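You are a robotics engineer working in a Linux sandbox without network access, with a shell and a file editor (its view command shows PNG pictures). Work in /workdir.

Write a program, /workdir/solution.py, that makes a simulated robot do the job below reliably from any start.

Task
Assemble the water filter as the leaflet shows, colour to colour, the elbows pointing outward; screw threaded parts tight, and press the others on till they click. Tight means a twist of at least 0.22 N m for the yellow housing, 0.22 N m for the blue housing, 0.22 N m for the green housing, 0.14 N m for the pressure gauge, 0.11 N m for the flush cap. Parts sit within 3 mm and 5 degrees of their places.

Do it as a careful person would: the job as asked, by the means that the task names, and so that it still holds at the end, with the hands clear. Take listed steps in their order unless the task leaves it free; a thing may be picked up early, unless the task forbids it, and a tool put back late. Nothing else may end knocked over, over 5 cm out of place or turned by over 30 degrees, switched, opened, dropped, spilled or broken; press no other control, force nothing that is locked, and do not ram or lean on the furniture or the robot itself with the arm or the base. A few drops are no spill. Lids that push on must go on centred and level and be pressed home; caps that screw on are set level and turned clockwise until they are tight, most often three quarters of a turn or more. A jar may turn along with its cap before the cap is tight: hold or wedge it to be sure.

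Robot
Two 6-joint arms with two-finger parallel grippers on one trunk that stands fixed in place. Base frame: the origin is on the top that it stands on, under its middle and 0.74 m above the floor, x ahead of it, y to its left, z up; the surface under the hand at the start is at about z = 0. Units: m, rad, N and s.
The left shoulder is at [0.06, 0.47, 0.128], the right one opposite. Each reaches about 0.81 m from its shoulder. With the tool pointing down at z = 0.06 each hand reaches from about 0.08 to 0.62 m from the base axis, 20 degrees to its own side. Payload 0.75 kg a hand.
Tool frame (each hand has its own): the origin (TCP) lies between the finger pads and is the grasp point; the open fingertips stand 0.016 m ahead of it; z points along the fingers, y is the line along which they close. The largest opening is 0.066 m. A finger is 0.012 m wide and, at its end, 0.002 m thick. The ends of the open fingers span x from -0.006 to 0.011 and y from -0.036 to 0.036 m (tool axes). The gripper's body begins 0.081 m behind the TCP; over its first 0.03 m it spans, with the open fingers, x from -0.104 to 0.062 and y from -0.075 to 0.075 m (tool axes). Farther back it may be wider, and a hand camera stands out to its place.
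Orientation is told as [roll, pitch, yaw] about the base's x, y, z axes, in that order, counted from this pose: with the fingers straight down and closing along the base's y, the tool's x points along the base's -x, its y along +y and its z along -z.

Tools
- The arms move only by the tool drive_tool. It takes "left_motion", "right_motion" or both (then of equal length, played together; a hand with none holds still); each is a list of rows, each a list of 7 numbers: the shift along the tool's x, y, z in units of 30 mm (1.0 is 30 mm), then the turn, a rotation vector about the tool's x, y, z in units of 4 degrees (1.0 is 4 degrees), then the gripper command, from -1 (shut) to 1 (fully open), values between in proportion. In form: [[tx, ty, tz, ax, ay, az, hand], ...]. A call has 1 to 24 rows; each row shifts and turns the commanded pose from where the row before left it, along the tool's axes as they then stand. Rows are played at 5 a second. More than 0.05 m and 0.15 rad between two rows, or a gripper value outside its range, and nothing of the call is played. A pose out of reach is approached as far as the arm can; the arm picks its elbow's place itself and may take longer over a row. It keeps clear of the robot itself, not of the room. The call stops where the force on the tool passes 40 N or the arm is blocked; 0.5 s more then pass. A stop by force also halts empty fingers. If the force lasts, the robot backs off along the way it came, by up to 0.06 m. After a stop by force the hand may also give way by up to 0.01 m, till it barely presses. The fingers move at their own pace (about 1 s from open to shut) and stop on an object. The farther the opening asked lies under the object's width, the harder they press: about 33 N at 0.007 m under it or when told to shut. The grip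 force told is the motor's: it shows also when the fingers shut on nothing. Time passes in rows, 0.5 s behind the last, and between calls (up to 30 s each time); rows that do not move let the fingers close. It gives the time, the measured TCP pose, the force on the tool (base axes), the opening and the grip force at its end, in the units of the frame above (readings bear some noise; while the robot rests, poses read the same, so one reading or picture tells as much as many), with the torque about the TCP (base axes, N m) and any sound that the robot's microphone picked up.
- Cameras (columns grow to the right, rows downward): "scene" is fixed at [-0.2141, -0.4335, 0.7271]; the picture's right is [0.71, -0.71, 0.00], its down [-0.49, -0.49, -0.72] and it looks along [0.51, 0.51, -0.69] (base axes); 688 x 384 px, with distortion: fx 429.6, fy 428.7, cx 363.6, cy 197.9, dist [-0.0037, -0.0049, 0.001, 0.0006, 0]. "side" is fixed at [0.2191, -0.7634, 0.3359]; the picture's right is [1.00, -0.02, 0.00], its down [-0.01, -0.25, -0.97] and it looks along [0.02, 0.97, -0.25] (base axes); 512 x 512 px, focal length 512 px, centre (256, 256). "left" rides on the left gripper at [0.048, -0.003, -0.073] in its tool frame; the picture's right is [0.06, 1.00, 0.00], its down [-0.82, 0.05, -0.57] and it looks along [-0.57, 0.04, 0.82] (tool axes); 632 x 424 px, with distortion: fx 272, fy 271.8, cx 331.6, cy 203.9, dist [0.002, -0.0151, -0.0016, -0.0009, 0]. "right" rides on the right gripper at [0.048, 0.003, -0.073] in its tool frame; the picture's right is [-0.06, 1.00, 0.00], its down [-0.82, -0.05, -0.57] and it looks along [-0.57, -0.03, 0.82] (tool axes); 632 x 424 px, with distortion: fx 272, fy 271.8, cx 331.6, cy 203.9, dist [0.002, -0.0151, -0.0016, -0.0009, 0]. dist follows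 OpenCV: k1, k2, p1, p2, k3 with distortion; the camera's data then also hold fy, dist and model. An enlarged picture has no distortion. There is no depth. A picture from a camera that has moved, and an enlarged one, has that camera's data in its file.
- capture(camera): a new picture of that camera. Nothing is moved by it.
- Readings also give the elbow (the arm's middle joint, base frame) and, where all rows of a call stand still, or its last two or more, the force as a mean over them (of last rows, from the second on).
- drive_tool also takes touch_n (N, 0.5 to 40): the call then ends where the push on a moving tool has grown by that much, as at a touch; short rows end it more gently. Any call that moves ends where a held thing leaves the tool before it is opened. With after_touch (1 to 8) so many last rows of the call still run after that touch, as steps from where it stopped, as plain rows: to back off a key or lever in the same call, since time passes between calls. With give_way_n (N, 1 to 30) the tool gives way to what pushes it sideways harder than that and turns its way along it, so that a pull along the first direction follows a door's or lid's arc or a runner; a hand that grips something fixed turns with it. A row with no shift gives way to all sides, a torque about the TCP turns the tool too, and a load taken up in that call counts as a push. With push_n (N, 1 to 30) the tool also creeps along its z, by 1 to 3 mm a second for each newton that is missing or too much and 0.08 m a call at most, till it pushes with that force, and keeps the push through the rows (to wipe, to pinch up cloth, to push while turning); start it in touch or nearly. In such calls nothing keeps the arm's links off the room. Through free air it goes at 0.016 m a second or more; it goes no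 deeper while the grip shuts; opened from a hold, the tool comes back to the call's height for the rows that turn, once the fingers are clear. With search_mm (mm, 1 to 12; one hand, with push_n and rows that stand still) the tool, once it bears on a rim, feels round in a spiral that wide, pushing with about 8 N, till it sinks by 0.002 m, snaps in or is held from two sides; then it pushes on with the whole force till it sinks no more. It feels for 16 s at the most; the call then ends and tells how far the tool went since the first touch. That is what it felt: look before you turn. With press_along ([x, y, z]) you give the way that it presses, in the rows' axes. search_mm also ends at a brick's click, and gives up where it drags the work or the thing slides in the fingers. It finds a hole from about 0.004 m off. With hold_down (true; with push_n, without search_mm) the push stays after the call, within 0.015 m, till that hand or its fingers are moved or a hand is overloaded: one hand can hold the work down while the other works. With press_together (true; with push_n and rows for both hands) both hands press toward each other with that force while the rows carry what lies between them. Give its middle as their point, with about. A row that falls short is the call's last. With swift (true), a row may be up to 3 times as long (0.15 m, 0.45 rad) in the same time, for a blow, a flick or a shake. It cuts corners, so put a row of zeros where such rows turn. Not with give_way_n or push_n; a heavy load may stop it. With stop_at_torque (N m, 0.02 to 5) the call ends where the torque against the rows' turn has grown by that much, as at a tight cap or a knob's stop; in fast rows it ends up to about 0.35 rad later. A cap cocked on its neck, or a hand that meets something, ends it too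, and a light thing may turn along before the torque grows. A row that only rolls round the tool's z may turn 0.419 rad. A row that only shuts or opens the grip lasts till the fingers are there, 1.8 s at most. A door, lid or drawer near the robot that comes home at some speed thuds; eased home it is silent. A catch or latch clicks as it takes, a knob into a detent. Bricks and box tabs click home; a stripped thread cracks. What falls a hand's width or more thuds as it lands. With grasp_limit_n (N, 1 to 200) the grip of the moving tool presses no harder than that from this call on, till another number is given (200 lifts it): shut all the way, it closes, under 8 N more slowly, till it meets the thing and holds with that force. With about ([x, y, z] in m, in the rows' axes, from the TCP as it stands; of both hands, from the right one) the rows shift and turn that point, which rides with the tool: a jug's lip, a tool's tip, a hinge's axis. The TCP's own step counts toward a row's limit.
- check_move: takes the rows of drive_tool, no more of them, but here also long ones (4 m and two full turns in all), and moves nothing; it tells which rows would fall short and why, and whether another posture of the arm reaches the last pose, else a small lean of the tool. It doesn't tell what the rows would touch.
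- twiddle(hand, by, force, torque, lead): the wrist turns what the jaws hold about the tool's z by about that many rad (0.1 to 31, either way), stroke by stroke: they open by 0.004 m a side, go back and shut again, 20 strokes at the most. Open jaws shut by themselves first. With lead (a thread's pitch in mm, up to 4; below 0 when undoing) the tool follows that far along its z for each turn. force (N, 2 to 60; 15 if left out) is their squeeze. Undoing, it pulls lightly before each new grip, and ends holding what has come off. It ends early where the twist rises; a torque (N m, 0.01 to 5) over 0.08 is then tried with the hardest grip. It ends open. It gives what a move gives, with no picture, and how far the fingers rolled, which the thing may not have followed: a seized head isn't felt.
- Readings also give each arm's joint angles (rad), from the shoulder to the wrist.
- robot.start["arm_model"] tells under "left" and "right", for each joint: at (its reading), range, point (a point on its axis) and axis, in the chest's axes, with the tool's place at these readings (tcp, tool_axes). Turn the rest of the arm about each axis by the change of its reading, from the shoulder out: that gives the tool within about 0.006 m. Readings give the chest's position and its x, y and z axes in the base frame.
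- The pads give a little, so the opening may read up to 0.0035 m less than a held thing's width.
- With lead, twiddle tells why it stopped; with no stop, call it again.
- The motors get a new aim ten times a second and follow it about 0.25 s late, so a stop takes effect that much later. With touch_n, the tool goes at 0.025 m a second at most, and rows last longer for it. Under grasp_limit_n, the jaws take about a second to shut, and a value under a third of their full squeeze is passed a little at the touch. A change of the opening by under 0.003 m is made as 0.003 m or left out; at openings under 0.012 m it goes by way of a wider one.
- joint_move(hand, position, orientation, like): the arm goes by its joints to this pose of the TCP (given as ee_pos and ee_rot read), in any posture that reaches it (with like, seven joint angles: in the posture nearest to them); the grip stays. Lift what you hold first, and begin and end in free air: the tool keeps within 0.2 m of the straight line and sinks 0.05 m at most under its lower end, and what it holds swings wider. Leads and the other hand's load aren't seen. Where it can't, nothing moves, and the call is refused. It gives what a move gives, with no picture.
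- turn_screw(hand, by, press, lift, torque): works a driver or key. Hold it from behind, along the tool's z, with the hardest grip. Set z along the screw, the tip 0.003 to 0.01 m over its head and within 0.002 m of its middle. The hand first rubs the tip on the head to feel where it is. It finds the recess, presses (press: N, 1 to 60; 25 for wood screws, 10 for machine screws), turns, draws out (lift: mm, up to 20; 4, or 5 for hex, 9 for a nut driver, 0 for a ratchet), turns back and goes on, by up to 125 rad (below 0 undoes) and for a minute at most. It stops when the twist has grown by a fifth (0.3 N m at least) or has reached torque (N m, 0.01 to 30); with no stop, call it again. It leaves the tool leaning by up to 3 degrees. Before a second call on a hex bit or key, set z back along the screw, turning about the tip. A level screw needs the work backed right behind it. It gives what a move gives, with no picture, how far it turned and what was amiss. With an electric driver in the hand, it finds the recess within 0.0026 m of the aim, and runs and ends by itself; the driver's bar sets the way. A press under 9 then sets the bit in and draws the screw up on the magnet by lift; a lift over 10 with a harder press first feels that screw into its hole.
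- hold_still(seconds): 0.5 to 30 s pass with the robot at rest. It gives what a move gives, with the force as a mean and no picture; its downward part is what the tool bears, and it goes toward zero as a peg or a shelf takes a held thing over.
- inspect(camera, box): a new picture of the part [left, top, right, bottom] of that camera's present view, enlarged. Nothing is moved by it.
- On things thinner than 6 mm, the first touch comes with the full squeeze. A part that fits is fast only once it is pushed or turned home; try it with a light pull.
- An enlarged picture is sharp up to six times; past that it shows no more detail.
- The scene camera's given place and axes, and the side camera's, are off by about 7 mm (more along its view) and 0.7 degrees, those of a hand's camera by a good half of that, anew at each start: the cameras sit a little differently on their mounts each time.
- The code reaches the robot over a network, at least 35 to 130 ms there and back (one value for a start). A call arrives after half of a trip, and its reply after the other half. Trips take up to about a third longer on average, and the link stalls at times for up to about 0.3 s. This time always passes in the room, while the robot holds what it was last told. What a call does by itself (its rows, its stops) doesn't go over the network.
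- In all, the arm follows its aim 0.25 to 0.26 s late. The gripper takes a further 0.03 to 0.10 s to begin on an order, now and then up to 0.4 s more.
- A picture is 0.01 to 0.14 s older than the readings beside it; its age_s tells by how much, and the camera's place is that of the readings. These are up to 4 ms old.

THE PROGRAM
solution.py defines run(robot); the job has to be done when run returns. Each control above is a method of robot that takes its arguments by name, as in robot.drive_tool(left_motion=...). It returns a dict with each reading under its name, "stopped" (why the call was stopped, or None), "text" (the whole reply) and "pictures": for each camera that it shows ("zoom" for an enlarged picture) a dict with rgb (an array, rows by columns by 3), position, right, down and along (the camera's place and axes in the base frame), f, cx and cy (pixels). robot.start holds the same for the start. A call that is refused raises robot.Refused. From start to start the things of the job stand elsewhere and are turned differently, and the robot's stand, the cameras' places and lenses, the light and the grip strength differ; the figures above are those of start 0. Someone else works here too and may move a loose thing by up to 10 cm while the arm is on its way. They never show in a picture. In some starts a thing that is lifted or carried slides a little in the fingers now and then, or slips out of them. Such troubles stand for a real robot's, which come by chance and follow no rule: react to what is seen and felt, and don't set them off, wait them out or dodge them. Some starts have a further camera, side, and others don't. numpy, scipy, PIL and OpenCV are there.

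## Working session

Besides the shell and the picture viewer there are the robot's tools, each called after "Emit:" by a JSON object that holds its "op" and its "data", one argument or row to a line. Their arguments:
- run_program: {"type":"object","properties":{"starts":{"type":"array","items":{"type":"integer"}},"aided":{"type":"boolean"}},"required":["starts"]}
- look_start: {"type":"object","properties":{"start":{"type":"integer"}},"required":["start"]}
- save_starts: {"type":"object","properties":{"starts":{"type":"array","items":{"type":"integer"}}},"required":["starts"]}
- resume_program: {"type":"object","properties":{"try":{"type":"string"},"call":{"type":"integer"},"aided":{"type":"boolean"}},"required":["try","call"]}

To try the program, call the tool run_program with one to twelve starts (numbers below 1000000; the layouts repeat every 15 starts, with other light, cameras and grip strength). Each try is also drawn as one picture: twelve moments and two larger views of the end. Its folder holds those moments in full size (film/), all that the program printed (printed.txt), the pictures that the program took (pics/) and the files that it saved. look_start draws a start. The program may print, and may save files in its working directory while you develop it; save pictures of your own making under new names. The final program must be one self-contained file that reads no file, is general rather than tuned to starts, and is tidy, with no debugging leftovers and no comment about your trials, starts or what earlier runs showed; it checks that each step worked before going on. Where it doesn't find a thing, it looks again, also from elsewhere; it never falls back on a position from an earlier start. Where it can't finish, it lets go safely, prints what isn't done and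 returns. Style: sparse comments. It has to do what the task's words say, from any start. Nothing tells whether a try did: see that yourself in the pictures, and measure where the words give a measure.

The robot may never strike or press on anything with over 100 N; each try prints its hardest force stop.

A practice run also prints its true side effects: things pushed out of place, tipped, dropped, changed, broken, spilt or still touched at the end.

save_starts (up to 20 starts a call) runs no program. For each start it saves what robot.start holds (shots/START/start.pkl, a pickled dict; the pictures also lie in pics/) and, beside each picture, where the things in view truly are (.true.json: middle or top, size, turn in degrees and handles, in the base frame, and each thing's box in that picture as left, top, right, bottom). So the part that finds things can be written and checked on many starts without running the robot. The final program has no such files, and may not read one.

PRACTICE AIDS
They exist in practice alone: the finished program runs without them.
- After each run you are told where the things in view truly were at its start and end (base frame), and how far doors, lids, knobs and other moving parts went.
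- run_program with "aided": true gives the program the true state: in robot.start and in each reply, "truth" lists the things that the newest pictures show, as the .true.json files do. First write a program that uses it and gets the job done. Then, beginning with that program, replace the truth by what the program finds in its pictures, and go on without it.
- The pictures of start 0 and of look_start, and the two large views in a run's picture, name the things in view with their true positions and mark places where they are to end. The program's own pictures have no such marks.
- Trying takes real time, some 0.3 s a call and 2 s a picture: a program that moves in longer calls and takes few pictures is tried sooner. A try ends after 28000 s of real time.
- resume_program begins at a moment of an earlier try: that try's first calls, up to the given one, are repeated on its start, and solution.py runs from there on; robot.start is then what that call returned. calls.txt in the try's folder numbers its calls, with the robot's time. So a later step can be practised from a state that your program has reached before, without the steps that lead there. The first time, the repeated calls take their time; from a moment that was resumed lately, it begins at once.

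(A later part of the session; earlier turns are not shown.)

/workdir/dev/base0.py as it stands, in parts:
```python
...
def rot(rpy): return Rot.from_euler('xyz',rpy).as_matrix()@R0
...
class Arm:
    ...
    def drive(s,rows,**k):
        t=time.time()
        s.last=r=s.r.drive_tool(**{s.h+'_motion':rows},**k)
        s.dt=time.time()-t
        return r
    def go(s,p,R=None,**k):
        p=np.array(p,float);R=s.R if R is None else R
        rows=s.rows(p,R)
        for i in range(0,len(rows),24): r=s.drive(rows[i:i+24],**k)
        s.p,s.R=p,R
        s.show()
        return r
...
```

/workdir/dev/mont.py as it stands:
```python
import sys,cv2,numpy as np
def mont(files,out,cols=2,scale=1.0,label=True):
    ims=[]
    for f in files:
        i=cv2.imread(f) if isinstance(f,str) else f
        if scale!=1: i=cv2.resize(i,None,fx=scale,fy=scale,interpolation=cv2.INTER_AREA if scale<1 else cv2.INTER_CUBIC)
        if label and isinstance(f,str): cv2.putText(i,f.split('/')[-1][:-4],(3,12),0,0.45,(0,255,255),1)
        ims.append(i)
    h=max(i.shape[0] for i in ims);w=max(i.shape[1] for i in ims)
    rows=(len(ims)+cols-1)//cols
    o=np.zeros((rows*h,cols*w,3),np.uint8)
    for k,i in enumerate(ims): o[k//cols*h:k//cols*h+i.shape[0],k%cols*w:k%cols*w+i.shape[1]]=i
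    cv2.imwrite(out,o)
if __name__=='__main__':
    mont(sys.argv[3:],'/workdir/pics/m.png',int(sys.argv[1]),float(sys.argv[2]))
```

View /workdir/pics/m1.png

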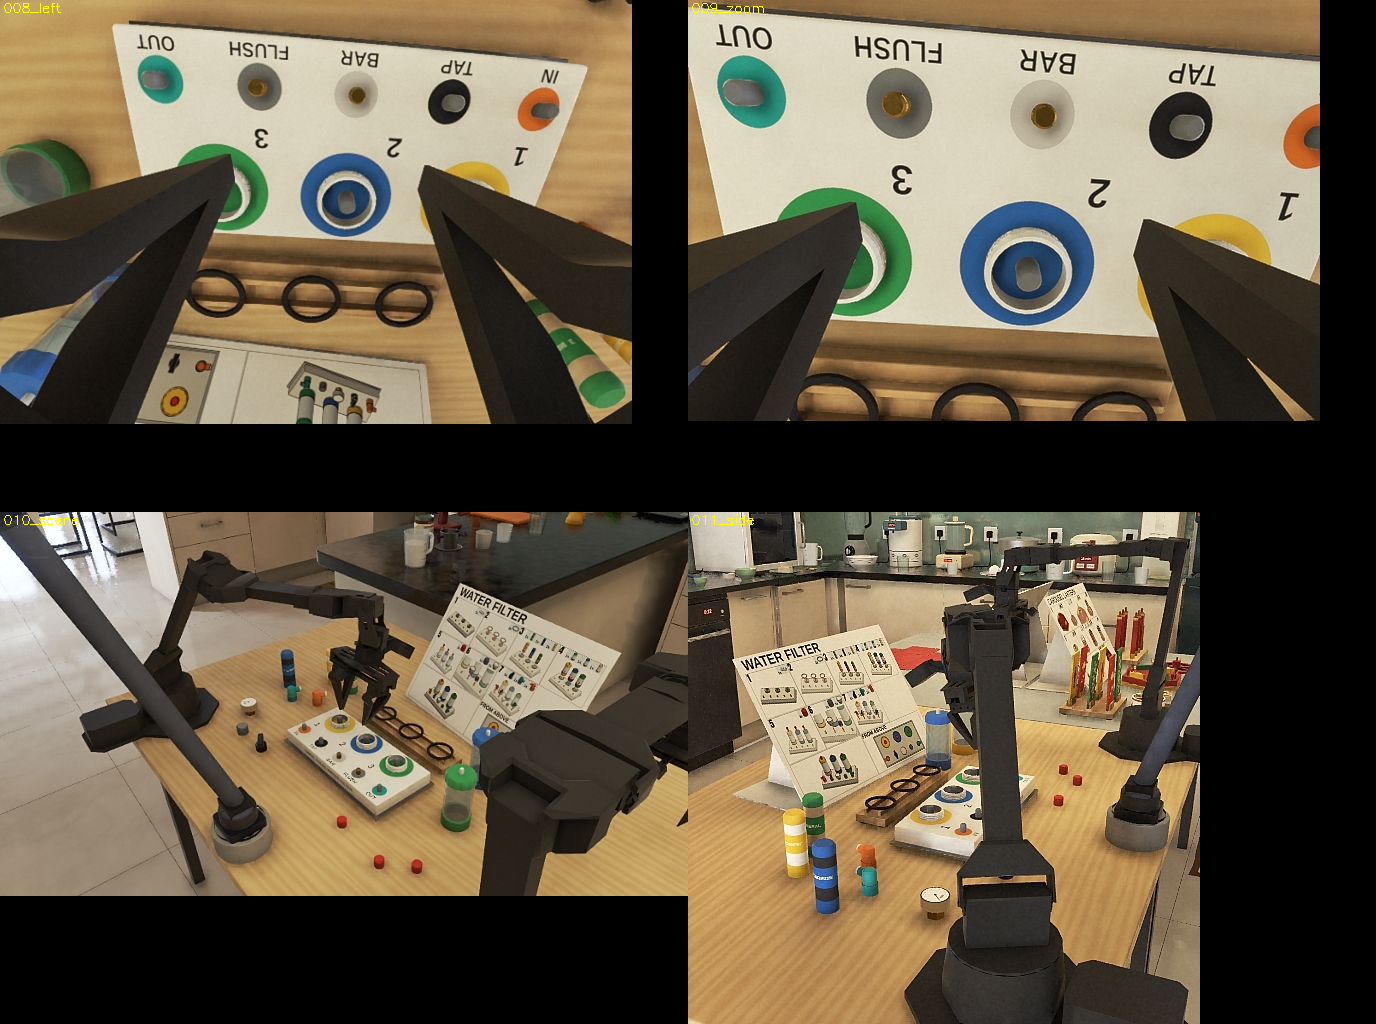

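View /workdir/pics/m.png

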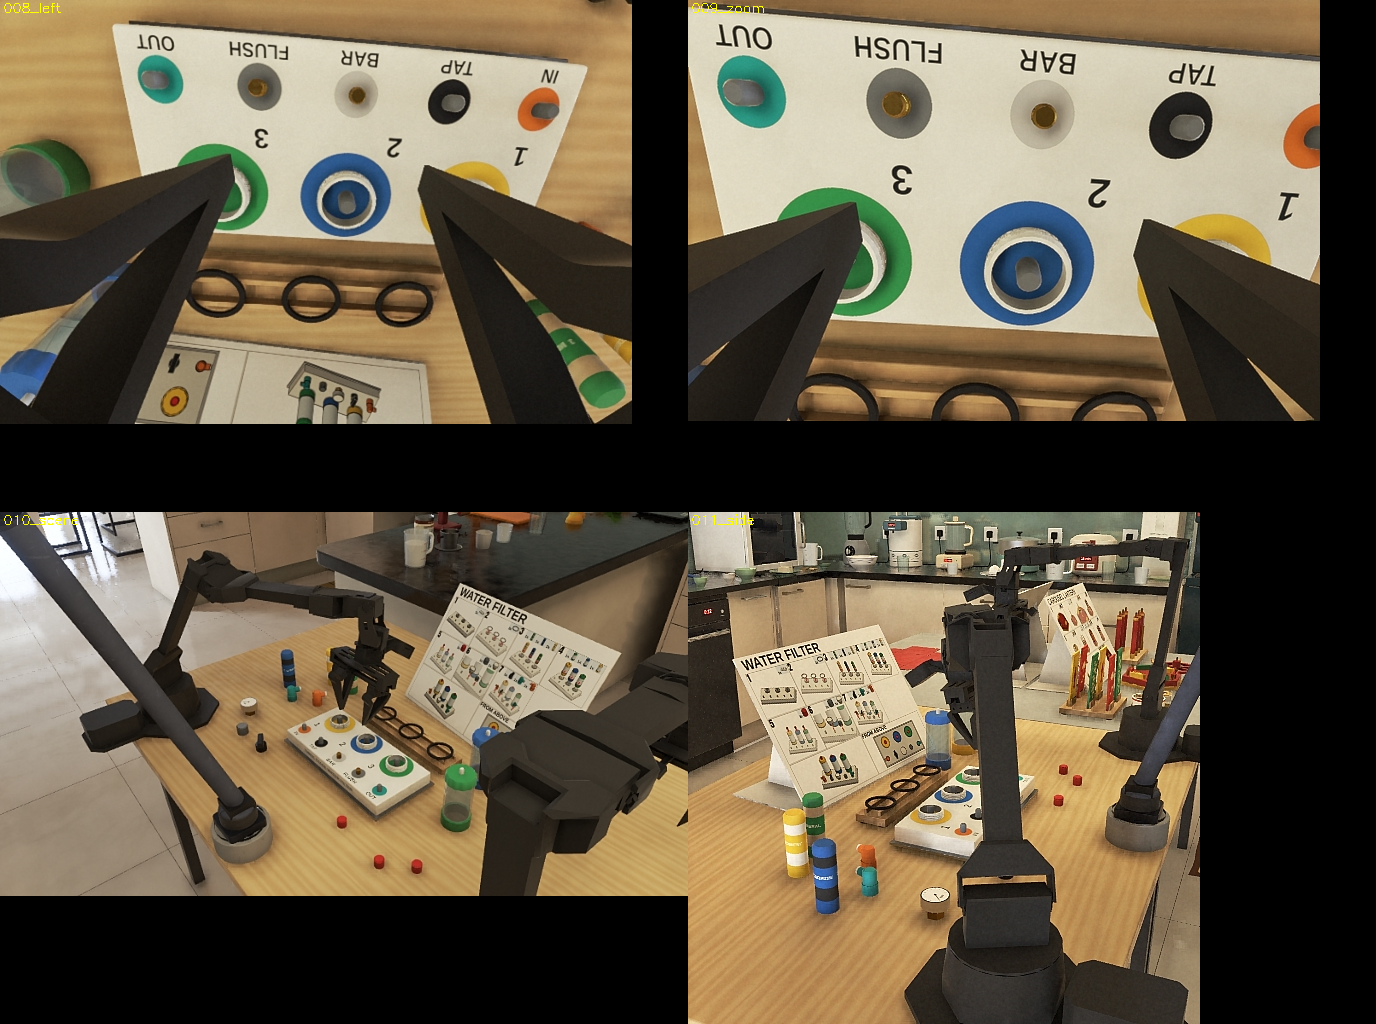

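```bash
cd /workdir/runs/004_start3/pics; python3 /workdir/dev/mont.py 3 0.9 004_zoom.png 007_zoom.png 010_zoom.png 012_zoom.png 013_zoom.png; cp /workdir/pics/m.png /workdir/pics/m1.png;  python3 /workdir/dev/mont.py 2 1 011_right.png 014_zoom.png 015_zoom.png 016_zoom.png
```

```text
(no output)
```

View /workdir/pics/m1.png

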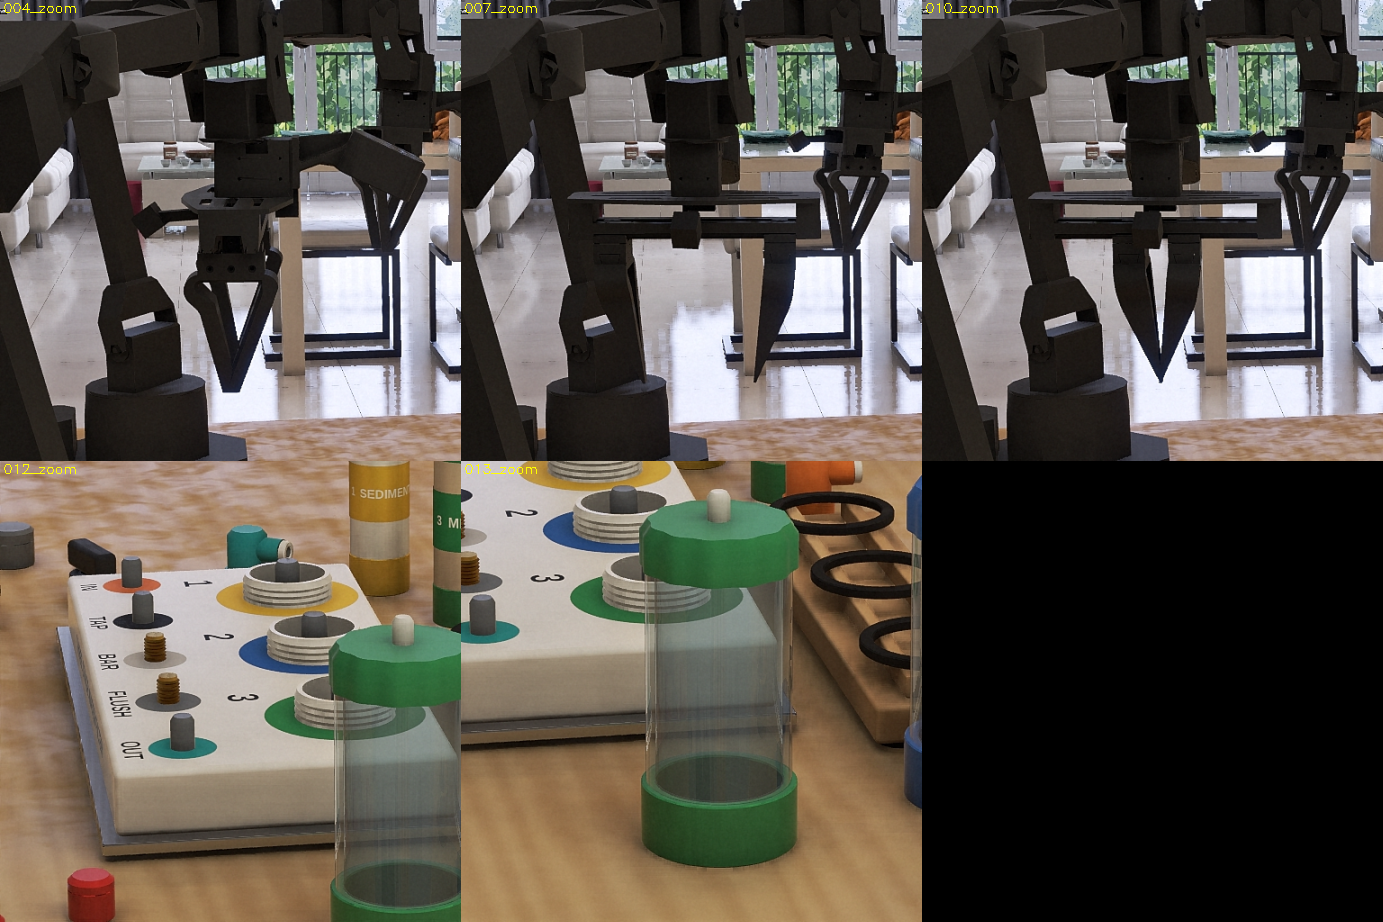

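View /workdir/pics/m.png

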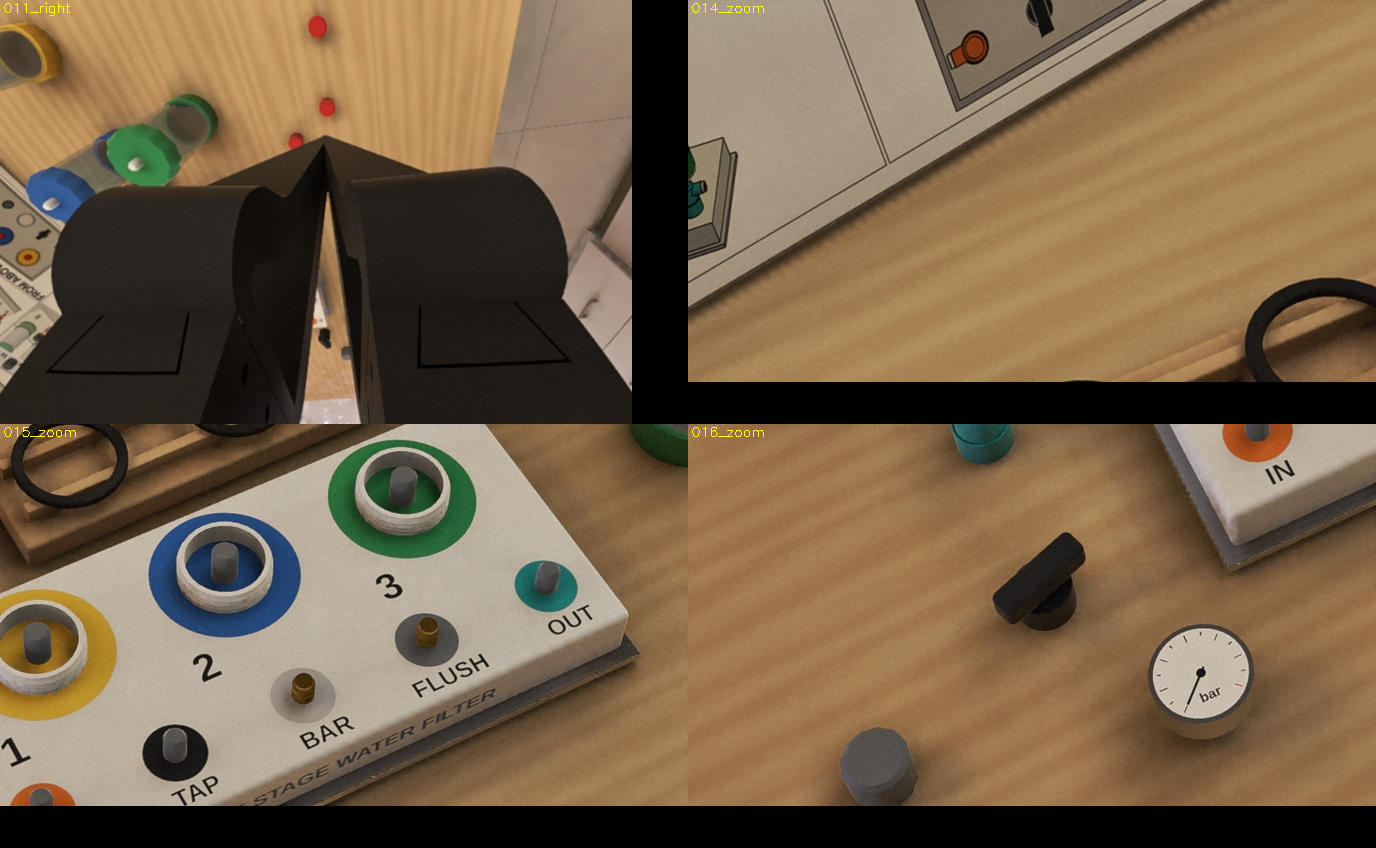

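```bash
cd /workdir; cat > dev/util.py <<'E'
import json,cv2,numpy as np,pickle,glob
from scipy.spatial.transform import Rotation as Rot
np.set_printoptions(suppress=True,linewidth=200,precision=4)
def load(f):
    f=f[:-4] if f.endswith('.png') else f
    c=json.load(open(f+'.json'))
    for k in ('position','right','down','along','dist'):
        if k in c: c[k]=np.array(c[k],float)
    c['rgb']=cv2.imread(f+'.png')[:,:,::-1].copy()
    return c
def proj(c,P):
    d=np.asarray(P,float)-c['position'];z=d@c['along']
    x=d@c['right']/z;y=d@c['down']/z
    if 'dist' in c:
        k1,k2,p1,p2,k3=c['dist'];r2=x*x+y*y;s=1+k1*r2+k2*r2*r2
        x,y=x*s+2*p1*x*y+p2*(r2+2*x*x),y*s+p1*(r2+2*y*y)+2*p2*x*y
    return np.stack([c['cx']+c['f']*x,c['cy']+c.get('fy',c['f'])*y],-1)
def back(c,uv,z):
    d=c['along']+c['right']*(uv[0]-c['cx'])/c['f']+c['down']*(uv[1]-c['cy'])/c.get('fy',c['f'])
    return c['position']+d*(z-c['position'][2])/d[2]
def tri(cs,uvs):
    A=0;b=0
    for c,uv in zip(cs,uvs):
        d=c['along']+c['right']*(uv[0]-c['cx'])/c['f']+c['down']*(uv[1]-c['cy'])/c.get('fy',c['f']);d/=np.linalg.norm(d)
        M=np.eye(3)-np.outer(d,d);A=A+M;b=b+M@c['position']
    return np.linalg.solve(A,b)
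E
python3 - <<'E'
import sys; sys.path.insert(0,'dev')
from util import *
D='runs/004_start3/pics/'
s=load(D+'015_zoom');d=load(D+'012_zoom');h=load(D+'013_zoom');g=load(D+'016_zoom')
# pixel picks (montage coordinates)
S=lambda u,v:(u,v-424)
Dd=lambda u,v:(u/0.9,v/0.9-512)
pts={'out':(S(546,586),Dd(183,748)),'flush':(S(427,639),Dd(168,701)),'bar':(S(303,695),Dd(155,660)),'tap':(S(175,753),Dd(143,621)),
'green':(S(402,499),Dd(345,718)),'blue':(S(225,575),Dd(314,654)),
'outtop':(S(547,570),Dd(183,716)),'flushtop':(S(427,625),Dd(168,675)),'bartop':(S(303,680),Dd(155,634)),'bluetop':(S(225,560),Dd(314,627)),'bluepin':(S(225,552),Dd(314,614))}
for k,(a,b) in pts.items(): print(k,tri([s,d],[a,b]), back(s,a,0.028))
print('ring',back(s,S(70,461),0.029))
print('gauge',back(g,(1201-688,672-424),0.032),'flush',back(g,(877-688,760-424),0.02))
# vertical scale in the side picture
for nm,c,xy,vs in [('housing',h,[0.309-0.027,-0.214],[])]: pass
for z in (0,0.1,0.126): print(z,proj(h,[0.309,-0.214,z])*0.9+[461,461], proj(h,[0.309,-0.214-0.027,z])*0.9+[461,461])
E
```

```text
out [ 0.2497 -0.085   0.0446] [ 0.2589 -0.0933  0.028 ]
flush [ 0.2497 -0.0232  0.0455] [ 0.2593 -0.0305  0.028 ]
bar [0.2499 0.0388 0.0453] [0.2594 0.0329 0.028 ]
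tap [0.25   0.1009 0.0457] [0.2593 0.0961 0.028 ]
green [ 0.3217 -0.0536  0.044 ] [ 0.3321 -0.0609  0.028 ]
blue [0.3217 0.0384 0.0448] [0.3322 0.0326 0.028 ]
outtop [ 0.2498 -0.0837  0.0578] [ 0.2662 -0.0985  0.028 ]
flushtop [ 0.2499 -0.0223  0.0568] [ 0.2658 -0.0344  0.028 ]
bartop [0.2501 0.0392 0.0572] [0.2662 0.029  0.028 ]
bluetop [0.3215 0.0388 0.0572] [0.3397 0.0286 0.028 ]
bluepin [0.3215 0.0389 0.0633] [0.3436 0.0265 0.028 ]
ring [0.4239 0.0665 0.029 ]
gauge [0.1732 0.2237 0.032 ] flush [0.2031 0.3445 0.02  ]
0 [692.3368 860.3667] [705.3218 890.2711]
0.1 [693.1035 587.2733] [706.3707 611.389 ]
0.126 [693.3079 514.4806] [706.6505 537.0104]
```

```bash
cd /workdir; python3 - <<'E'
import sys; sys.path.insert(0,'dev')
from mont import *
mont([cv2.imread(f'shots/{i}/pics/000_left.png')[:260] for i in range(15)],'pics/m.png',3,0.72)
import json
for i in range(15):
    for h in ('left','right'):
        c=json.load(open(f'shots/{i}/pics/000_{h}.json'));print(i,h[0],c['cx'],c['cy'],c['fy'],c['dist'][:2],end=' | ')
    print()
E
```

```text
0 l 331.6 203.9 271.8 [0.002, -0.0151] | 0 r 331.6 203.9 271.8 [0.002, -0.0151] | 
1 l 331.6 203.9 271.8 [0.002, -0.0151] | 1 r 331.6 203.9 271.8 [0.002, -0.0151] | 
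2 l 331.6 203.9 271.8 [0.002, -0.0151] | 2 r 331.6 203.9 271.8 [0.002, -0.0151] | 
3 l 331.6 203.9 271.8 [0.002, -0.0151] | 3 r 331.6 203.9 271.8 [0.002, -0.0151] | 
4 l 331.6 203.9 271.8 [0.002, -0.0151] | 4 r 331.6 203.9 271.8 [0.002, -0.0151] | 
5 l 331.6 203.9 271.8 [0.002, -0.0151] | 5 r 331.6 203.9 271.8 [0.002, -0.0151] | 
6 l 331.6 203.9 271.8 [0.002, -0.0151] | 6 r 331.6 203.9 271.8 [0.002, -0.0151] | 
7 l 331.6 203.9 271.8 [0.002, -0.0151] | 7 r 331.6 203.9 271.8 [0.002, -0.0151] | 
8 l 331.6 203.9 271.8 [0.002, -0.0151] | 8 r 331.6 203.9 271.8 [0.002, -0.0151] | 
9 l 331.6 203.9 271.8 [0.002, -0.0151] | 9 r 331.6 203.9 271.8 [0.002, -0.0151] | 
10 l 331.6 203.9 271.8 [0.002, -0.0151] | 10 r 331.6 203.9 271.8 [0.002, -0.0151] | 
11 l 331.6 203.9 271.8 [0.002, -0.0151] | 11 r 331.6 203.9 271.8 [0.002, -0.0151] | 
12 l 331.6 203.9 271.8 [0.002, -0.0151] | 12 r 331.6 203.9 271.8 [0.002, -0.0151] | 
13 l 331.6 203.9 271.8 [0.002, -0.0151] | 13 r 331.6 203.9 271.8 [0.002, -0.0151] | 
14 l 331.6 203.9 271.8 [0.002, -0.0151] | 14 r 331.6 203.9 271.8 [0.002, -0.0151] | 
```

View /workdir/pics/m.png

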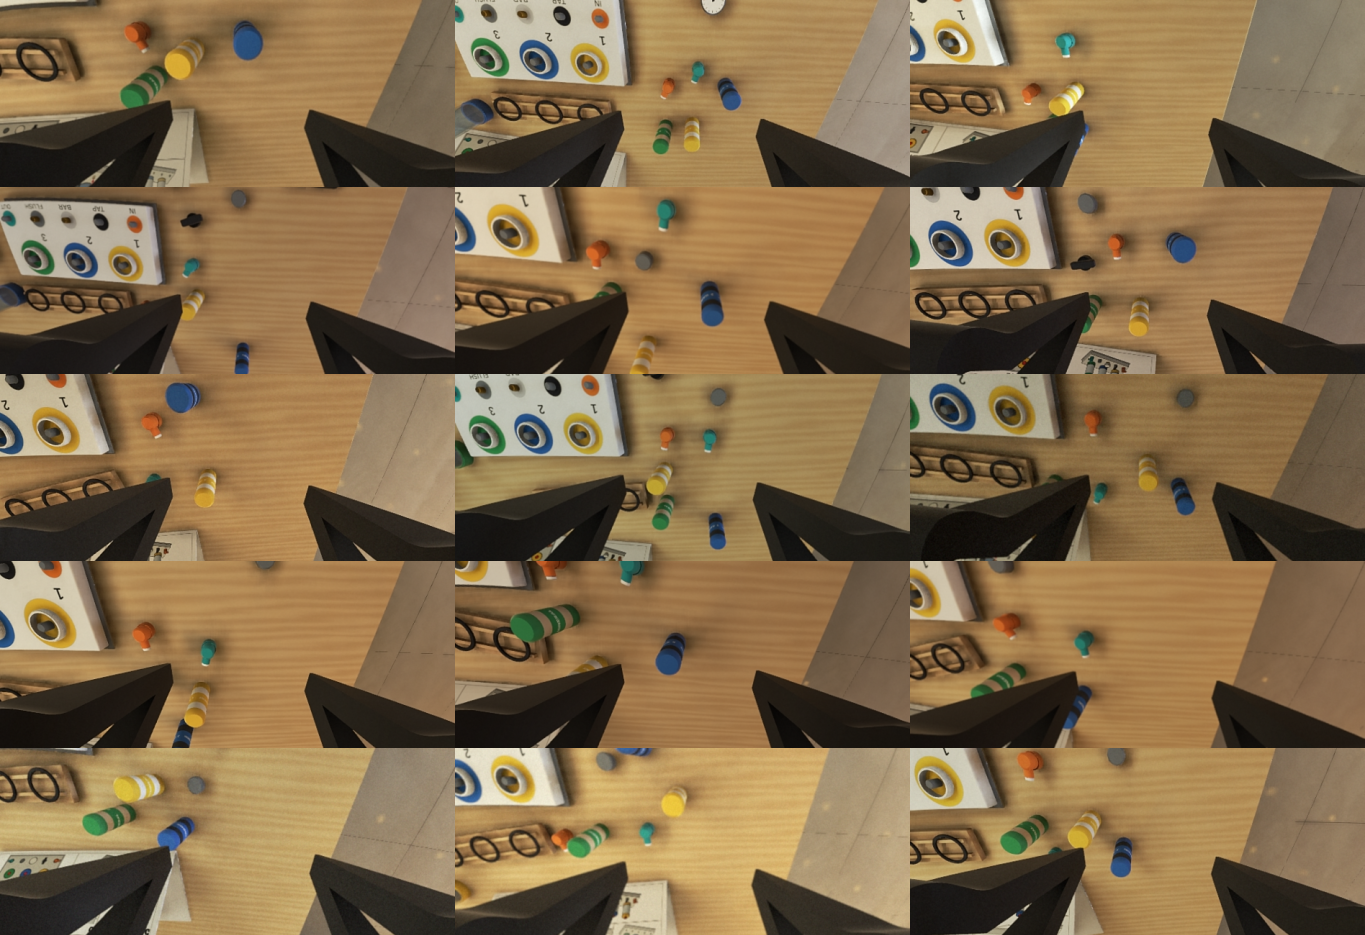

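```bash
cd /workdir; cat dev/base0.py > solution.py; cat >> solution.py <<'E'
SH={'left':np.array([0.06,0.47,0.128]),'right':np.array([0.06,-0.47,0.128])}
def run(robot):
    rng=np.random.default_rng(1)
    A={h:Arm(robot,h) for h in SH}
    A['right'].go([0.3,-0.42,0.28],rot([0,0,0]));A['left'].go([0.3,0.42,0.28],rot([0,0,0]))
    log=[]
    for h,sg in (('left',1),('right',-1)):
        a=A[h];n=0
        while n<26:
            p=np.array([rng.uniform(0.2,0.34),sg*rng.uniform(-0.06,0.2),rng.uniform(0.13,0.26)])
            if sg*p[1]>0.05: p[2]=max(p[2],0.19)
            d=p-SH[h];az=np.arctan2(d[1],d[0])
            tilt=rng.choice([0,0,0.2,0.4,0.6]);ta=az+rng.uniform(-0.7,0.7)
            yaw=az*rng.uniform(-0.5,1.6)
            R=Rot.from_rotvec(tilt*np.array([np.sin(ta),-np.cos(ta),0])).as_matrix()@rot([0,0,yaw])
            if np.linalg.norm(p-0.2*R[:,2]-SH[h])>0.59: continue
            cp=p+R@[0.048,0,-0.073];v=R.T@(np.array([0.29,0.02,0.03])-cp)
            al=v@[-0.57,0,0.82];u=v[1]/al;w=v@[-0.82,0,-0.57]/al
            if al<0 or abs(u)>0.7 or not -0.65<w<-0.1: continue
            a.go(p,R);r=a.drive([[0,0,0,0,0,0,1]]*2);c=robot.capture(camera=h);n+=1
            log.append(dict(h=h,cp=p,cR=R,r={k:v for k,v in r.items()},pic=c['pictures'][h]))
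        a.go([0.3,sg*0.42,0.28],rot([0,0,0]))
    pickle.dump(dict(start={k:v for k,v in robot.start.items()},log=log),open('cal.pkl','wb'))
E
```

```text
(no output)
```

Emit:
{"op": "run_program", "data": {
  "starts": [1,3,8]
}}

```text
start 1: the program ran to its end; ended at 166 s after 160 calls; force stops 0; side effects: none; picture: runs/005_start1/film.png
truly, at the start (base frame, m): seal ring middle [0.421, 0.106, 0.029], turned -91.0 degrees; seal ring middle [0.42, 0.018, 0.029], turned -91.0 degrees; seal ring middle [0.418, -0.07, 0.029], turned -91.0 degrees; yellow cartridge middle [0.438, 0.328, 0.05], turned -97.0 degrees; yellow housing middle [0.426, -0.273, 0.063], turned -107.0 degrees; vent cap middle [0.155, -0.08, 0.009], turned -75.0 degrees; blue cartridge middle [0.344, 0.391, 0.05], turned -95.0 degrees; blue housing middle [0.437, -0.164, 0.063], turned -84.0 degrees; vent cap middle [0.148, -0.19, 0.009], turned -118.0 degrees; green cartridge middle [0.448, 0.265, 0.05], turned -92.0 degrees; green housing middle [0.318, -0.204, 0.063], turned -99.0 degrees; vent cap middle [0.189, -0.236, 0.009], turned -116.0 degrees; orange elbow middle [0.354, 0.271, 0.019], turned 154.0 degrees; teal elbow middle [0.318, 0.33, 0.019], turned -18.0 degrees; tap grip middle [0.153, 0.207, 0.015], turned -31.0 degrees; pressure gauge middle [0.202, 0.346, 0.016], turned -88.0 degrees
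truly, at the end (base frame, m): seal ring middle [0.421, 0.106, 0.029], turned -91.0 degrees; seal ring middle [0.42, 0.018, 0.029], turned -91.0 degrees; seal ring middle [0.418, -0.07, 0.029], turned -91.0 degrees; yellow cartridge middle [0.438, 0.328, 0.05], turned -97.0 degrees; yellow housing middle [0.426, -0.273, 0.063], turned -107.0 degrees; vent cap middle [0.155, -0.08, 0.009], turned -75.0 degrees; blue cartridge middle [0.344, 0.391, 0.05], turned -95.0 degrees; blue housing middle [0.437, -0.164, 0.063], turned -84.0 degrees; vent cap middle [0.148, -0.19, 0.009], turned -118.0 degrees; green cartridge middle [0.448, 0.265, 0.05], turned -92.0 degrees; green housing middle [0.318, -0.204, 0.063], turned -99.0 degrees; vent cap middle [0.189, -0.236, 0.009], turned -116.0 degrees; orange elbow middle [0.354, 0.271, 0.019], turned 154.0 degrees; teal elbow middle [0.318, 0.33, 0.019], turned -18.0 degrees; tap grip middle [0.153, 0.207, 0.015], turned -31.0 degrees; pressure gauge middle [0.202, 0.346, 0.016], turned -88.0 degrees
 0.7 -7.6] deg [-1.41 -0.53 -0.01] F [0.7, 7.5, 1.3] stop None real 1.2 []
 right t 114.8 cmd [0.2878 0.0088 0.1617] err mm [ 0.3 -1.3 -5.4] deg [-0.92 -0.59 -0.18] F [-5.1, -9.7, -2.8] stop None real 2.0 []
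 right t 118.2 cmd [0.2758 0.0046 0.2312] err mm [  2.3   1.9 -17.1] deg [-2.16  0.03 -0.2 ] F [5.5, 11.5, 3.4] stop None real 1.7 []
 right t 121.0 cmd [ 0.2721 -0.019   0.1527] err mm [  0.6  -0.6 -15.2] deg [-2.07 -0.18  0.5 ] F [4.6, 11.1, 0.3] stop None real 1.4 []
 right t 123.7 cmd [ 0.3138 -0.1802  0.2164] err mm [ 2.7  1.6 -7.5] deg [-0.94 -0.33  0.12] F [4.7, 5.7, 1.0] stop None real 1.5 []
 right t 126.3 cmd [ 0.2885 -0.0391  0.2178] err mm [ 0.4 -2.5 -5.8] deg [-0.73 -0.38  0.28] F [-4.4, -9.7, -3.8] stop None real 1.3 []
 right t 129.9 cmd [ 0.2761 -0.0512  0.19  ] err mm [  2.7   0.2 -13.5] deg [-2.01  0.19 -0.54] F [5.4, 11.8, 3.2] stop None real 1.6 []
 right t 134.1 cmd [ 0.25   -0.1857  0.2356] err mm [ 0.4  0.1 -5.2] deg [-1.13 -0.2   0.58] F [4.7, 3.7, 1.7] stop None real 1.9 []
 right t 136.8 cmd [ 0.2895 -0.0398  0.2584] err mm [ 0.3 -0.6 -5.5] deg [-0.44 -0.18 -0.  ] F [-4.6, -9.1, -4.2] stop None real 1.1 []
 right t 141.0 cmd [ 0.3139 -0.0613  0.19  ] err mm [  1.1   0.1 -12.4] deg [-1.71  0.14 -0.18] F [5.5, 7.6, 1.8] stop None real 1.8 []
 right t 143.8 cmd [ 0.2758 -0.0443  0.1756] err mm [ 0.5 -2.4 -5.3] deg [-0.77 -0.23 -0.1 ] F [-4.3, -6.9, -2.5] stop None real 1.1 []
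 right t 145.9 cmd [ 0.2432 -0.0735  0.19  ] err mm [  2.   -0.6 -11.7] deg [-2.01 -0.42 -0.06] F [3.4, 8.0, -0.2] stop None real 1.0 []
 right t 148.3 cmd [ 0.2221 -0.0118  0.1847] err mm [ 1.8 -3.2 -6.5] deg [-0.91 -0.53 -0.36] F [-3.5, -8.7, -3.2] stop None real 1.2 []
 right t 151.3 cmd [ 0.2787 -0.1662  0.19  ] err mm [ 0.4  0.9 -6.5] deg [-1.46  0.15  0.21] F [3.8, 6.2, 1.6] stop None real 1.6 []
 right t 153.9 cmd [ 0.2192 -0.0846  0.2046] err mm [ 0.5 -3.1 -5.1] deg [-1.14 -0.68 -0.29] F [-3.0, -5.9, -2.0] stop None real 1.3 []
 right t 156.4 cmd [ 0.2403 -0.1904  0.19  ] err mm [ 1.3 -0.9 -4.5] deg [-1.24 -0.27 -0.02] F [4.7, 4.5, 0.8] stop None real 1.3 []
 right t 159.0 cmd [ 0.2993 -0.128   0.2347] err mm [-1.8 -2.5 -3.6] deg [-0.58 -0.21  0.19] F [-2.1, -5.4, -3.3] stop None real 1.2 []
 right t 161.8 cmd [0.2036 0.0163 0.2274] err mm [ 0.3 -3.3 -6.4] deg [-1.01 -0.48  0.31] F [-1.1, -8.3, -3.4] stop None real 1.1 []
 right t 166.3 cmd [ 0.3  -0.42  0.28] err mm [-2.   0.8 -2.2] deg [-0.17 -0.17 -0.  ] F [-1.9, -1.0, -2.3] stop None real 2.1 []

start 3: the program ran to its end; ended at 169 s after 160 calls; force stops 0; side effects: none; picture: runs/005_start3/film.png
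truly, at the start (base frame, m): seal ring middle [0.407, 0.071, 0.029], turned -89.0 degrees; seal ring middle [0.409, -0.017, 0.029], turned -89.0 degrees; seal ring middle [0.41, -0.105, 0.029], turned -89.0 degrees; yellow cartridge middle [0.378, 0.265, 0.05], turned -91.0 degrees; yellow housing middle [0.448, -0.307, 0.063], turned -109.0 degrees; vent cap middle [0.196, -0.171, 0.009], turned -98.0 degrees; blue cartridge middle [0.511, 0.38, 0.05], turned -69.0 degrees; blue housing middle [0.409, -0.188, 0.063], turned -98.0 degrees; vent cap middle [0.153, -0.207, 0.009], turned -81.0 degrees; green cartridge middle [0.411, 0.198, 0.05], turned -87.0 degrees; green housing middle [0.309, -0.214, 0.063], turned -106.0 degrees; vent cap middle [0.15, -0.283, 0.009], turned -118.0 degrees; orange elbow middle [0.418, 0.143, 0.019], turned 178.0 degrees; teal elbow middle [0.313, 0.256, 0.019], turned -33.0 degrees; tap grip middle [0.227, 0.265, 0.015], turned 19.0 degrees; pressure gauge middle [0.158, 0.226, 0.016], turned -91.0 degrees
truly, at the end (base frame, m): seal ring middle [0.407, 0.071, 0.029], turned -89.0 degrees; seal ring middle [0.409, -0.017, 0.029], turned -89.0 degrees; seal ring middle [0.41, -0.105, 0.029], turned -89.0 degrees; yellow cartridge middle [0.378, 0.265, 0.05], turned -91.0 degrees; yellow housing middle [0.448, -0.307, 0.063], turned -109.0 degrees; vent cap middle [0.196, -0.171, 0.009], turned -98.0 degrees; blue cartridge middle [0.511, 0.38, 0.05], turned -69.0 degrees; blue housing middle [0.409, -0.188, 0.063], turned -98.0 degrees; vent cap middle [0.153, -0.207, 0.009], turned -81.0 degrees; green cartridge middle [0.411, 0.198, 0.05], turned -87.0 degrees; green housing middle [0.309, -0.214, 0.063], turned -106.0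 degrees; vent cap middle [0.15, -0.283, 0.009], turned -118.0 degrees; orange elbow middle [0.418, 0.143, 0.019], turned 178.0 degrees; teal elbow middle [0.313, 0.256, 0.019], turned -33.0 degrees; tap grip middle [0.227, 0.265, 0.015], turned 19.0 degrees; pressure gauge middle [0.158, 0.226, 0.016], turned -91.0 degrees
2 -1.2 -7.3] deg [-1.33 -0.38 -0.18] F [1.6, 6.1, 1.5] stop None real 1.6 []
 right t 116.5 cmd [0.2878 0.0088 0.1617] err mm [ 0.2 -2.5 -6. ] deg [-0.82 -0.53 -0.06] F [-6.4, -11.8, -3.3] stop None real 2.0 []
 right t 119.9 cmd [0.2758 0.0046 0.2312] err mm [  3.    0.9 -17.2] deg [-2.04 -0.13 -0.51] F [6.6, 13.1, 4.9] stop None real 1.8 []
 right t 122.8 cmd [ 0.2721 -0.019   0.1527] err mm [  0.8   1.  -13.7] deg [-2.07 -0.18  0.5 ] F [5.0, 10.3, 0.0] stop None real 1.5 []
 right t 125.6 cmd [ 0.3138 -0.1802  0.2164] err mm [ 1.3  0.4 -6.2] deg [-1.1  -0.22  0.39] F [3.5, 5.1, 1.6] stop None real 1.5 []
 right t 128.2 cmd [ 0.2885 -0.0391  0.2178] err mm [-0.6 -1.6 -4.2] deg [-0.88 -0.48  0.27] F [-5.3, -8.6, -4.3] stop None real 1.0 []
 right t 131.8 cmd [ 0.2761 -0.0512  0.19  ] err mm [  1.7  -0.  -13.5] deg [-1.76 -0.04 -0.13] F [5.5, 11.0, 2.2] stop None real 1.5 []
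 right t 136.1 cmd [ 0.25   -0.1857  0.2356] err mm [ 1.5 -1.3 -4.6] deg [-1.13 -0.19  0.35] F [4.4, 2.6, 3.2] stop None real 1.9 []
 right t 138.9 cmd [ 0.2895 -0.0398  0.2584] err mm [-2.7 -2.6 -4.4] deg [-0.6  -0.26 -0.06] F [-5.6, -10.0, -6.1] stop None real 1.1 []
 right t 143.1 cmd [ 0.3139 -0.0613  0.19  ] err mm [  2.7   0.3 -12.8] deg [-1.77  0.19  0.07] F [5.6, 7.1, 2.1] stop None real 1.9 []
 right t 146.0 cmd [ 0.2758 -0.0443  0.1756] err mm [ 0.6 -2.3 -3.7] deg [-0.95 -0.09 -0.1 ] F [-2.4, -7.7, -2.7] stop None real 1.4 []
 right t 148.0 cmd [ 0.2432 -0.0735  0.19  ] err mm [ 3.2 -0.4 -9.1] deg [-1.96 -0.31  0.25] F [3.4, 8.3, 2.3] stop None real 1.0 []
 right t 150.4 cmd [ 0.2221 -0.0118  0.1847] err mm [ 2.7 -1.7 -5.4] deg [-0.95 -0.84 -0.36] F [-3.3, -9.5, -3.6] stop None real 1.2 []
 right t 153.4 cmd [ 0.2787 -0.1662  0.19  ] err mm [ 1.8  0.4 -4.5] deg [-1.28  0.15  0.24] F [3.9, 6.5, 2.2] stop None real 1.6 []
 right t 156.1 cmd [ 0.2192 -0.0846  0.2046] err mm [ 1.7 -1.9 -3.6] deg [-1.14 -0.76 -0.3 ] F [-3.5, -6.6, -3.8] stop None real 1.3 []
 right t 158.7 cmd [ 0.2403 -0.1904  0.19  ] err mm [ 3.8  0.4 -4.3] deg [-1.29 -0.36 -0.07] F [5.2, 4.4, 2.2] stop None real 1.2 []
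 right t 161.3 cmd [ 0.2993 -0.128   0.2347] err mm [-1.1 -2.7 -4.6] deg [-0.55 -0.02  0.25] F [-2.6, -5.4, -3.7] stop None real 1.0 []
 right t 164.2 cmd [0.2036 0.0163 0.2274] err mm [-0.2 -1.5 -5.6] deg [-1.13 -0.45  0.27] F [-1.1, -8.8, -3.8] stop None real 1.0 []
 right t 168.8 cmd [ 0.3  -0.42  0.28] err mm [-4.2  3.  -2. ] deg [-0.11 -0.23  0.11] F [-4.3, -1.5, -5.2] stop None real 2.0 []

start 8: the program ran to its end; ended at 176 s after 160 calls; force stops 0; side effects: none; picture: runs/005_start8/film.png
truly, at the start (base frame, m): seal ring middle [0.422, 0.083, 0.029], turned -94.0 degrees; seal ring middle [0.415, -0.005, 0.029], turned -94.0 degrees; seal ring middle [0.409, -0.092, 0.029], turned -94.0 degrees; yellow cartridge middle [0.39, 0.348, 0.05], turned -54.0 degrees; yellow housing middle [0.449, -0.277, 0.063], turned -111.0 degrees; vent cap middle [0.196, -0.196, 0.009], turned -91.0 degrees; blue cartridge middle [0.435, 0.418, 0.05], turned -114.0 degrees; blue housing middle [0.409, -0.193, 0.063], turned -79.0 degrees; vent cap middle [0.191, -0.155, 0.009], turned -111.0 degrees; green cartridge middle [0.444, 0.162, 0.05], turned -84.0 degrees; green housing middle [0.321, -0.217, 0.063], turned -85.0 degrees; vent cap middle [0.244, -0.198, 0.009], turned -75.0 degrees; orange elbow middle [0.324, 0.252, 0.019], turned -177.0 degrees; teal elbow middle [0.458, 0.253, 0.019], turned -23.0 degrees; tap grip middle [0.138, 0.156, 0.015], turned 24.0 degrees; pressure gauge middle [0.15, 0.347, 0.016], turned -99.0 degrees
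truly, at the end (base frame, m): seal ring middle [0.422, 0.083, 0.029], turned -94.0 degrees; seal ring middle [0.415, -0.005, 0.029], turned -94.0 degrees; seal ring middle [0.409, -0.092, 0.029], turned -94.0 degrees; yellow cartridge middle [0.39, 0.348, 0.05], turned -54.0 degrees; yellow housing middle [0.449, -0.277, 0.063], turned -111.0 degrees; vent cap middle [0.196, -0.196, 0.009], turned -91.0 degrees; blue cartridge middle [0.435, 0.418, 0.05], turned -114.0 degrees; blue housing middle [0.409, -0.193, 0.063], turned -79.0 degrees; vent cap middle [0.191, -0.155, 0.009], turned -111.0 degrees; green cartridge middle [0.444, 0.162, 0.05], turned -84.0 degrees; green housing middle [0.321, -0.217, 0.063], turned -85.0 degrees; vent cap middle [0.244, -0.198, 0.009], turned -75.0 degrees; orange elbow middle [0.324, 0.252, 0.019], turned -177.0 degrees; teal elbow middle [0.458, 0.253, 0.019], turned -23.0 degrees; tap grip middle [0.138, 0.156, 0.015], turned 24.0 degrees; pressure gauge middle [0.15, 0.347, 0.016], turned -99.0 degrees
 0.19  ] err mm [ 0.7  0.1 -1.2] deg [-0.29 -0.14 -0.12] F [1.0, 6.3, 0.9] stop None real 1.6 []
 right t 122.2 cmd [0.2878 0.0088 0.1617] err mm [ 0.1 -1.4  2.8] deg [ 0.01 -0.33 -0.01] F [-2.2, -4.7, -0.2] stop None real 2.3 []
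 right t 125.7 cmd [0.2758 0.0046 0.2312] err mm [ 0.5  0.9 -8.4] deg [-0.97  0.38 -0.51] F [5.6, 12.8, 4.6] stop None real 2.0 []
 right t 128.5 cmd [ 0.2721 -0.019   0.1527] err mm [ 0.1 -0.7 -7.8] deg [-0.82  0.14  0.34] F [4.8, 10.7, 1.1] stop None real 1.4 []
 right t 131.4 cmd [ 0.3138 -0.1802  0.2164] err mm [ 1.9  1.6 -4.2] deg [0.17 0.08 0.34] F [5.1, 5.3, 1.2] stop None real 1.1 []
 right t 134.1 cmd [ 0.2885 -0.0391  0.2178] err mm [-1.1 -1.9  2.2] deg [ 0.3  -0.22  0.28] F [-4.2, -9.3, -4.7] stop None real 1.0 []
 right t 137.8 cmd [ 0.2761 -0.0512  0.19  ] err mm [ 1.4  0.1 -5.7] deg [-0.86  0.36 -0.37] F [5.3, 12.4, 2.2] stop None real 1.5 []
 right t 142.3 cmd [ 0.25   -0.1857  0.2356] err mm [ 0.1  0.2 -1.5] deg [ 0.08 -0.09  0.58] F [4.9, 3.9, 1.5] stop None real 1.9 []
 right t 145.2 cmd [ 0.2895 -0.0398  0.2584] err mm [-1.5 -1.8  1.3] deg [ 0.37  0.23 -0.23] F [-4.4, -8.7, -5.4] stop None real 1.2 []
 right t 149.7 cmd [ 0.3139 -0.0613  0.19  ] err mm [ 1.3 -0.7 -6.4] deg [-0.61  0.41 -0.05] F [6.1, 8.6, 2.4] stop None real 2.6 []
 right t 152.6 cmd [ 0.2758 -0.0443  0.1756] err mm [-1.3 -2.2  1.2] deg [0.33 0.02 0.3 ] F [-2.1, -7.6, -3.0] stop None real 1.4 []
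 right t 154.8 cmd [ 0.2432 -0.0735  0.19  ] err mm [ 0.9 -0.4 -4.8] deg [-0.65 -0.02 -0.11] F [4.0, 7.8, 2.0] stop None real 0.9 []
 right t 157.3 cmd [ 0.2221 -0.0118  0.1847] err mm [ 0.1 -4.2  0.4] deg [ 0.1  -0.39 -0.25] F [-3.6, -8.5, -2.9] stop None real 1.1 []
 right t 160.4 cmd [ 0.2787 -0.1662  0.19  ] err mm [ 1.4  1.  -3.2] deg [-0.26  0.48  0.28] F [4.3, 6.1, 1.6] stop None real 1.5 []
 right t 163.1 cmd [ 0.2192 -0.0846  0.2046] err mm [ 0.2 -3.6  1.3] deg [ 0.15 -0.38 -0.23] F [-3.1, -5.8, -3.1] stop None real 1.1 []
 right t 165.8 cmd [ 0.2403 -0.1904  0.19  ] err mm [ 0.3 -1.2 -1.6] deg [-0.34  0.18  0.04] F [4.1, 4.0, 0.7] stop None real 0.9 []
 right t 168.5 cmd [ 0.2993 -0.128   0.2347] err mm [-3.2 -4.8  1.1] deg [ 0.46  0.03 -0.18] F [-2.7, -4.7, -2.1] stop None real 0.9 []
 right t 171.4 cmd [0.2036 0.0163 0.2274] err mm [-0.6 -2.6  0.2] deg [-0.16 -0.04  0.13] F [-1.9, -8.3, -2.8] stop None real 1.1 []
 right t 176.2 cmd [ 0.3  -0.42  0.28] err mm [-2.  -1.9 -0.5] deg [ 1.09 -0.17 -0.11] F [-3.2, -1.7, -4.4] stop None real 2.6 []
```

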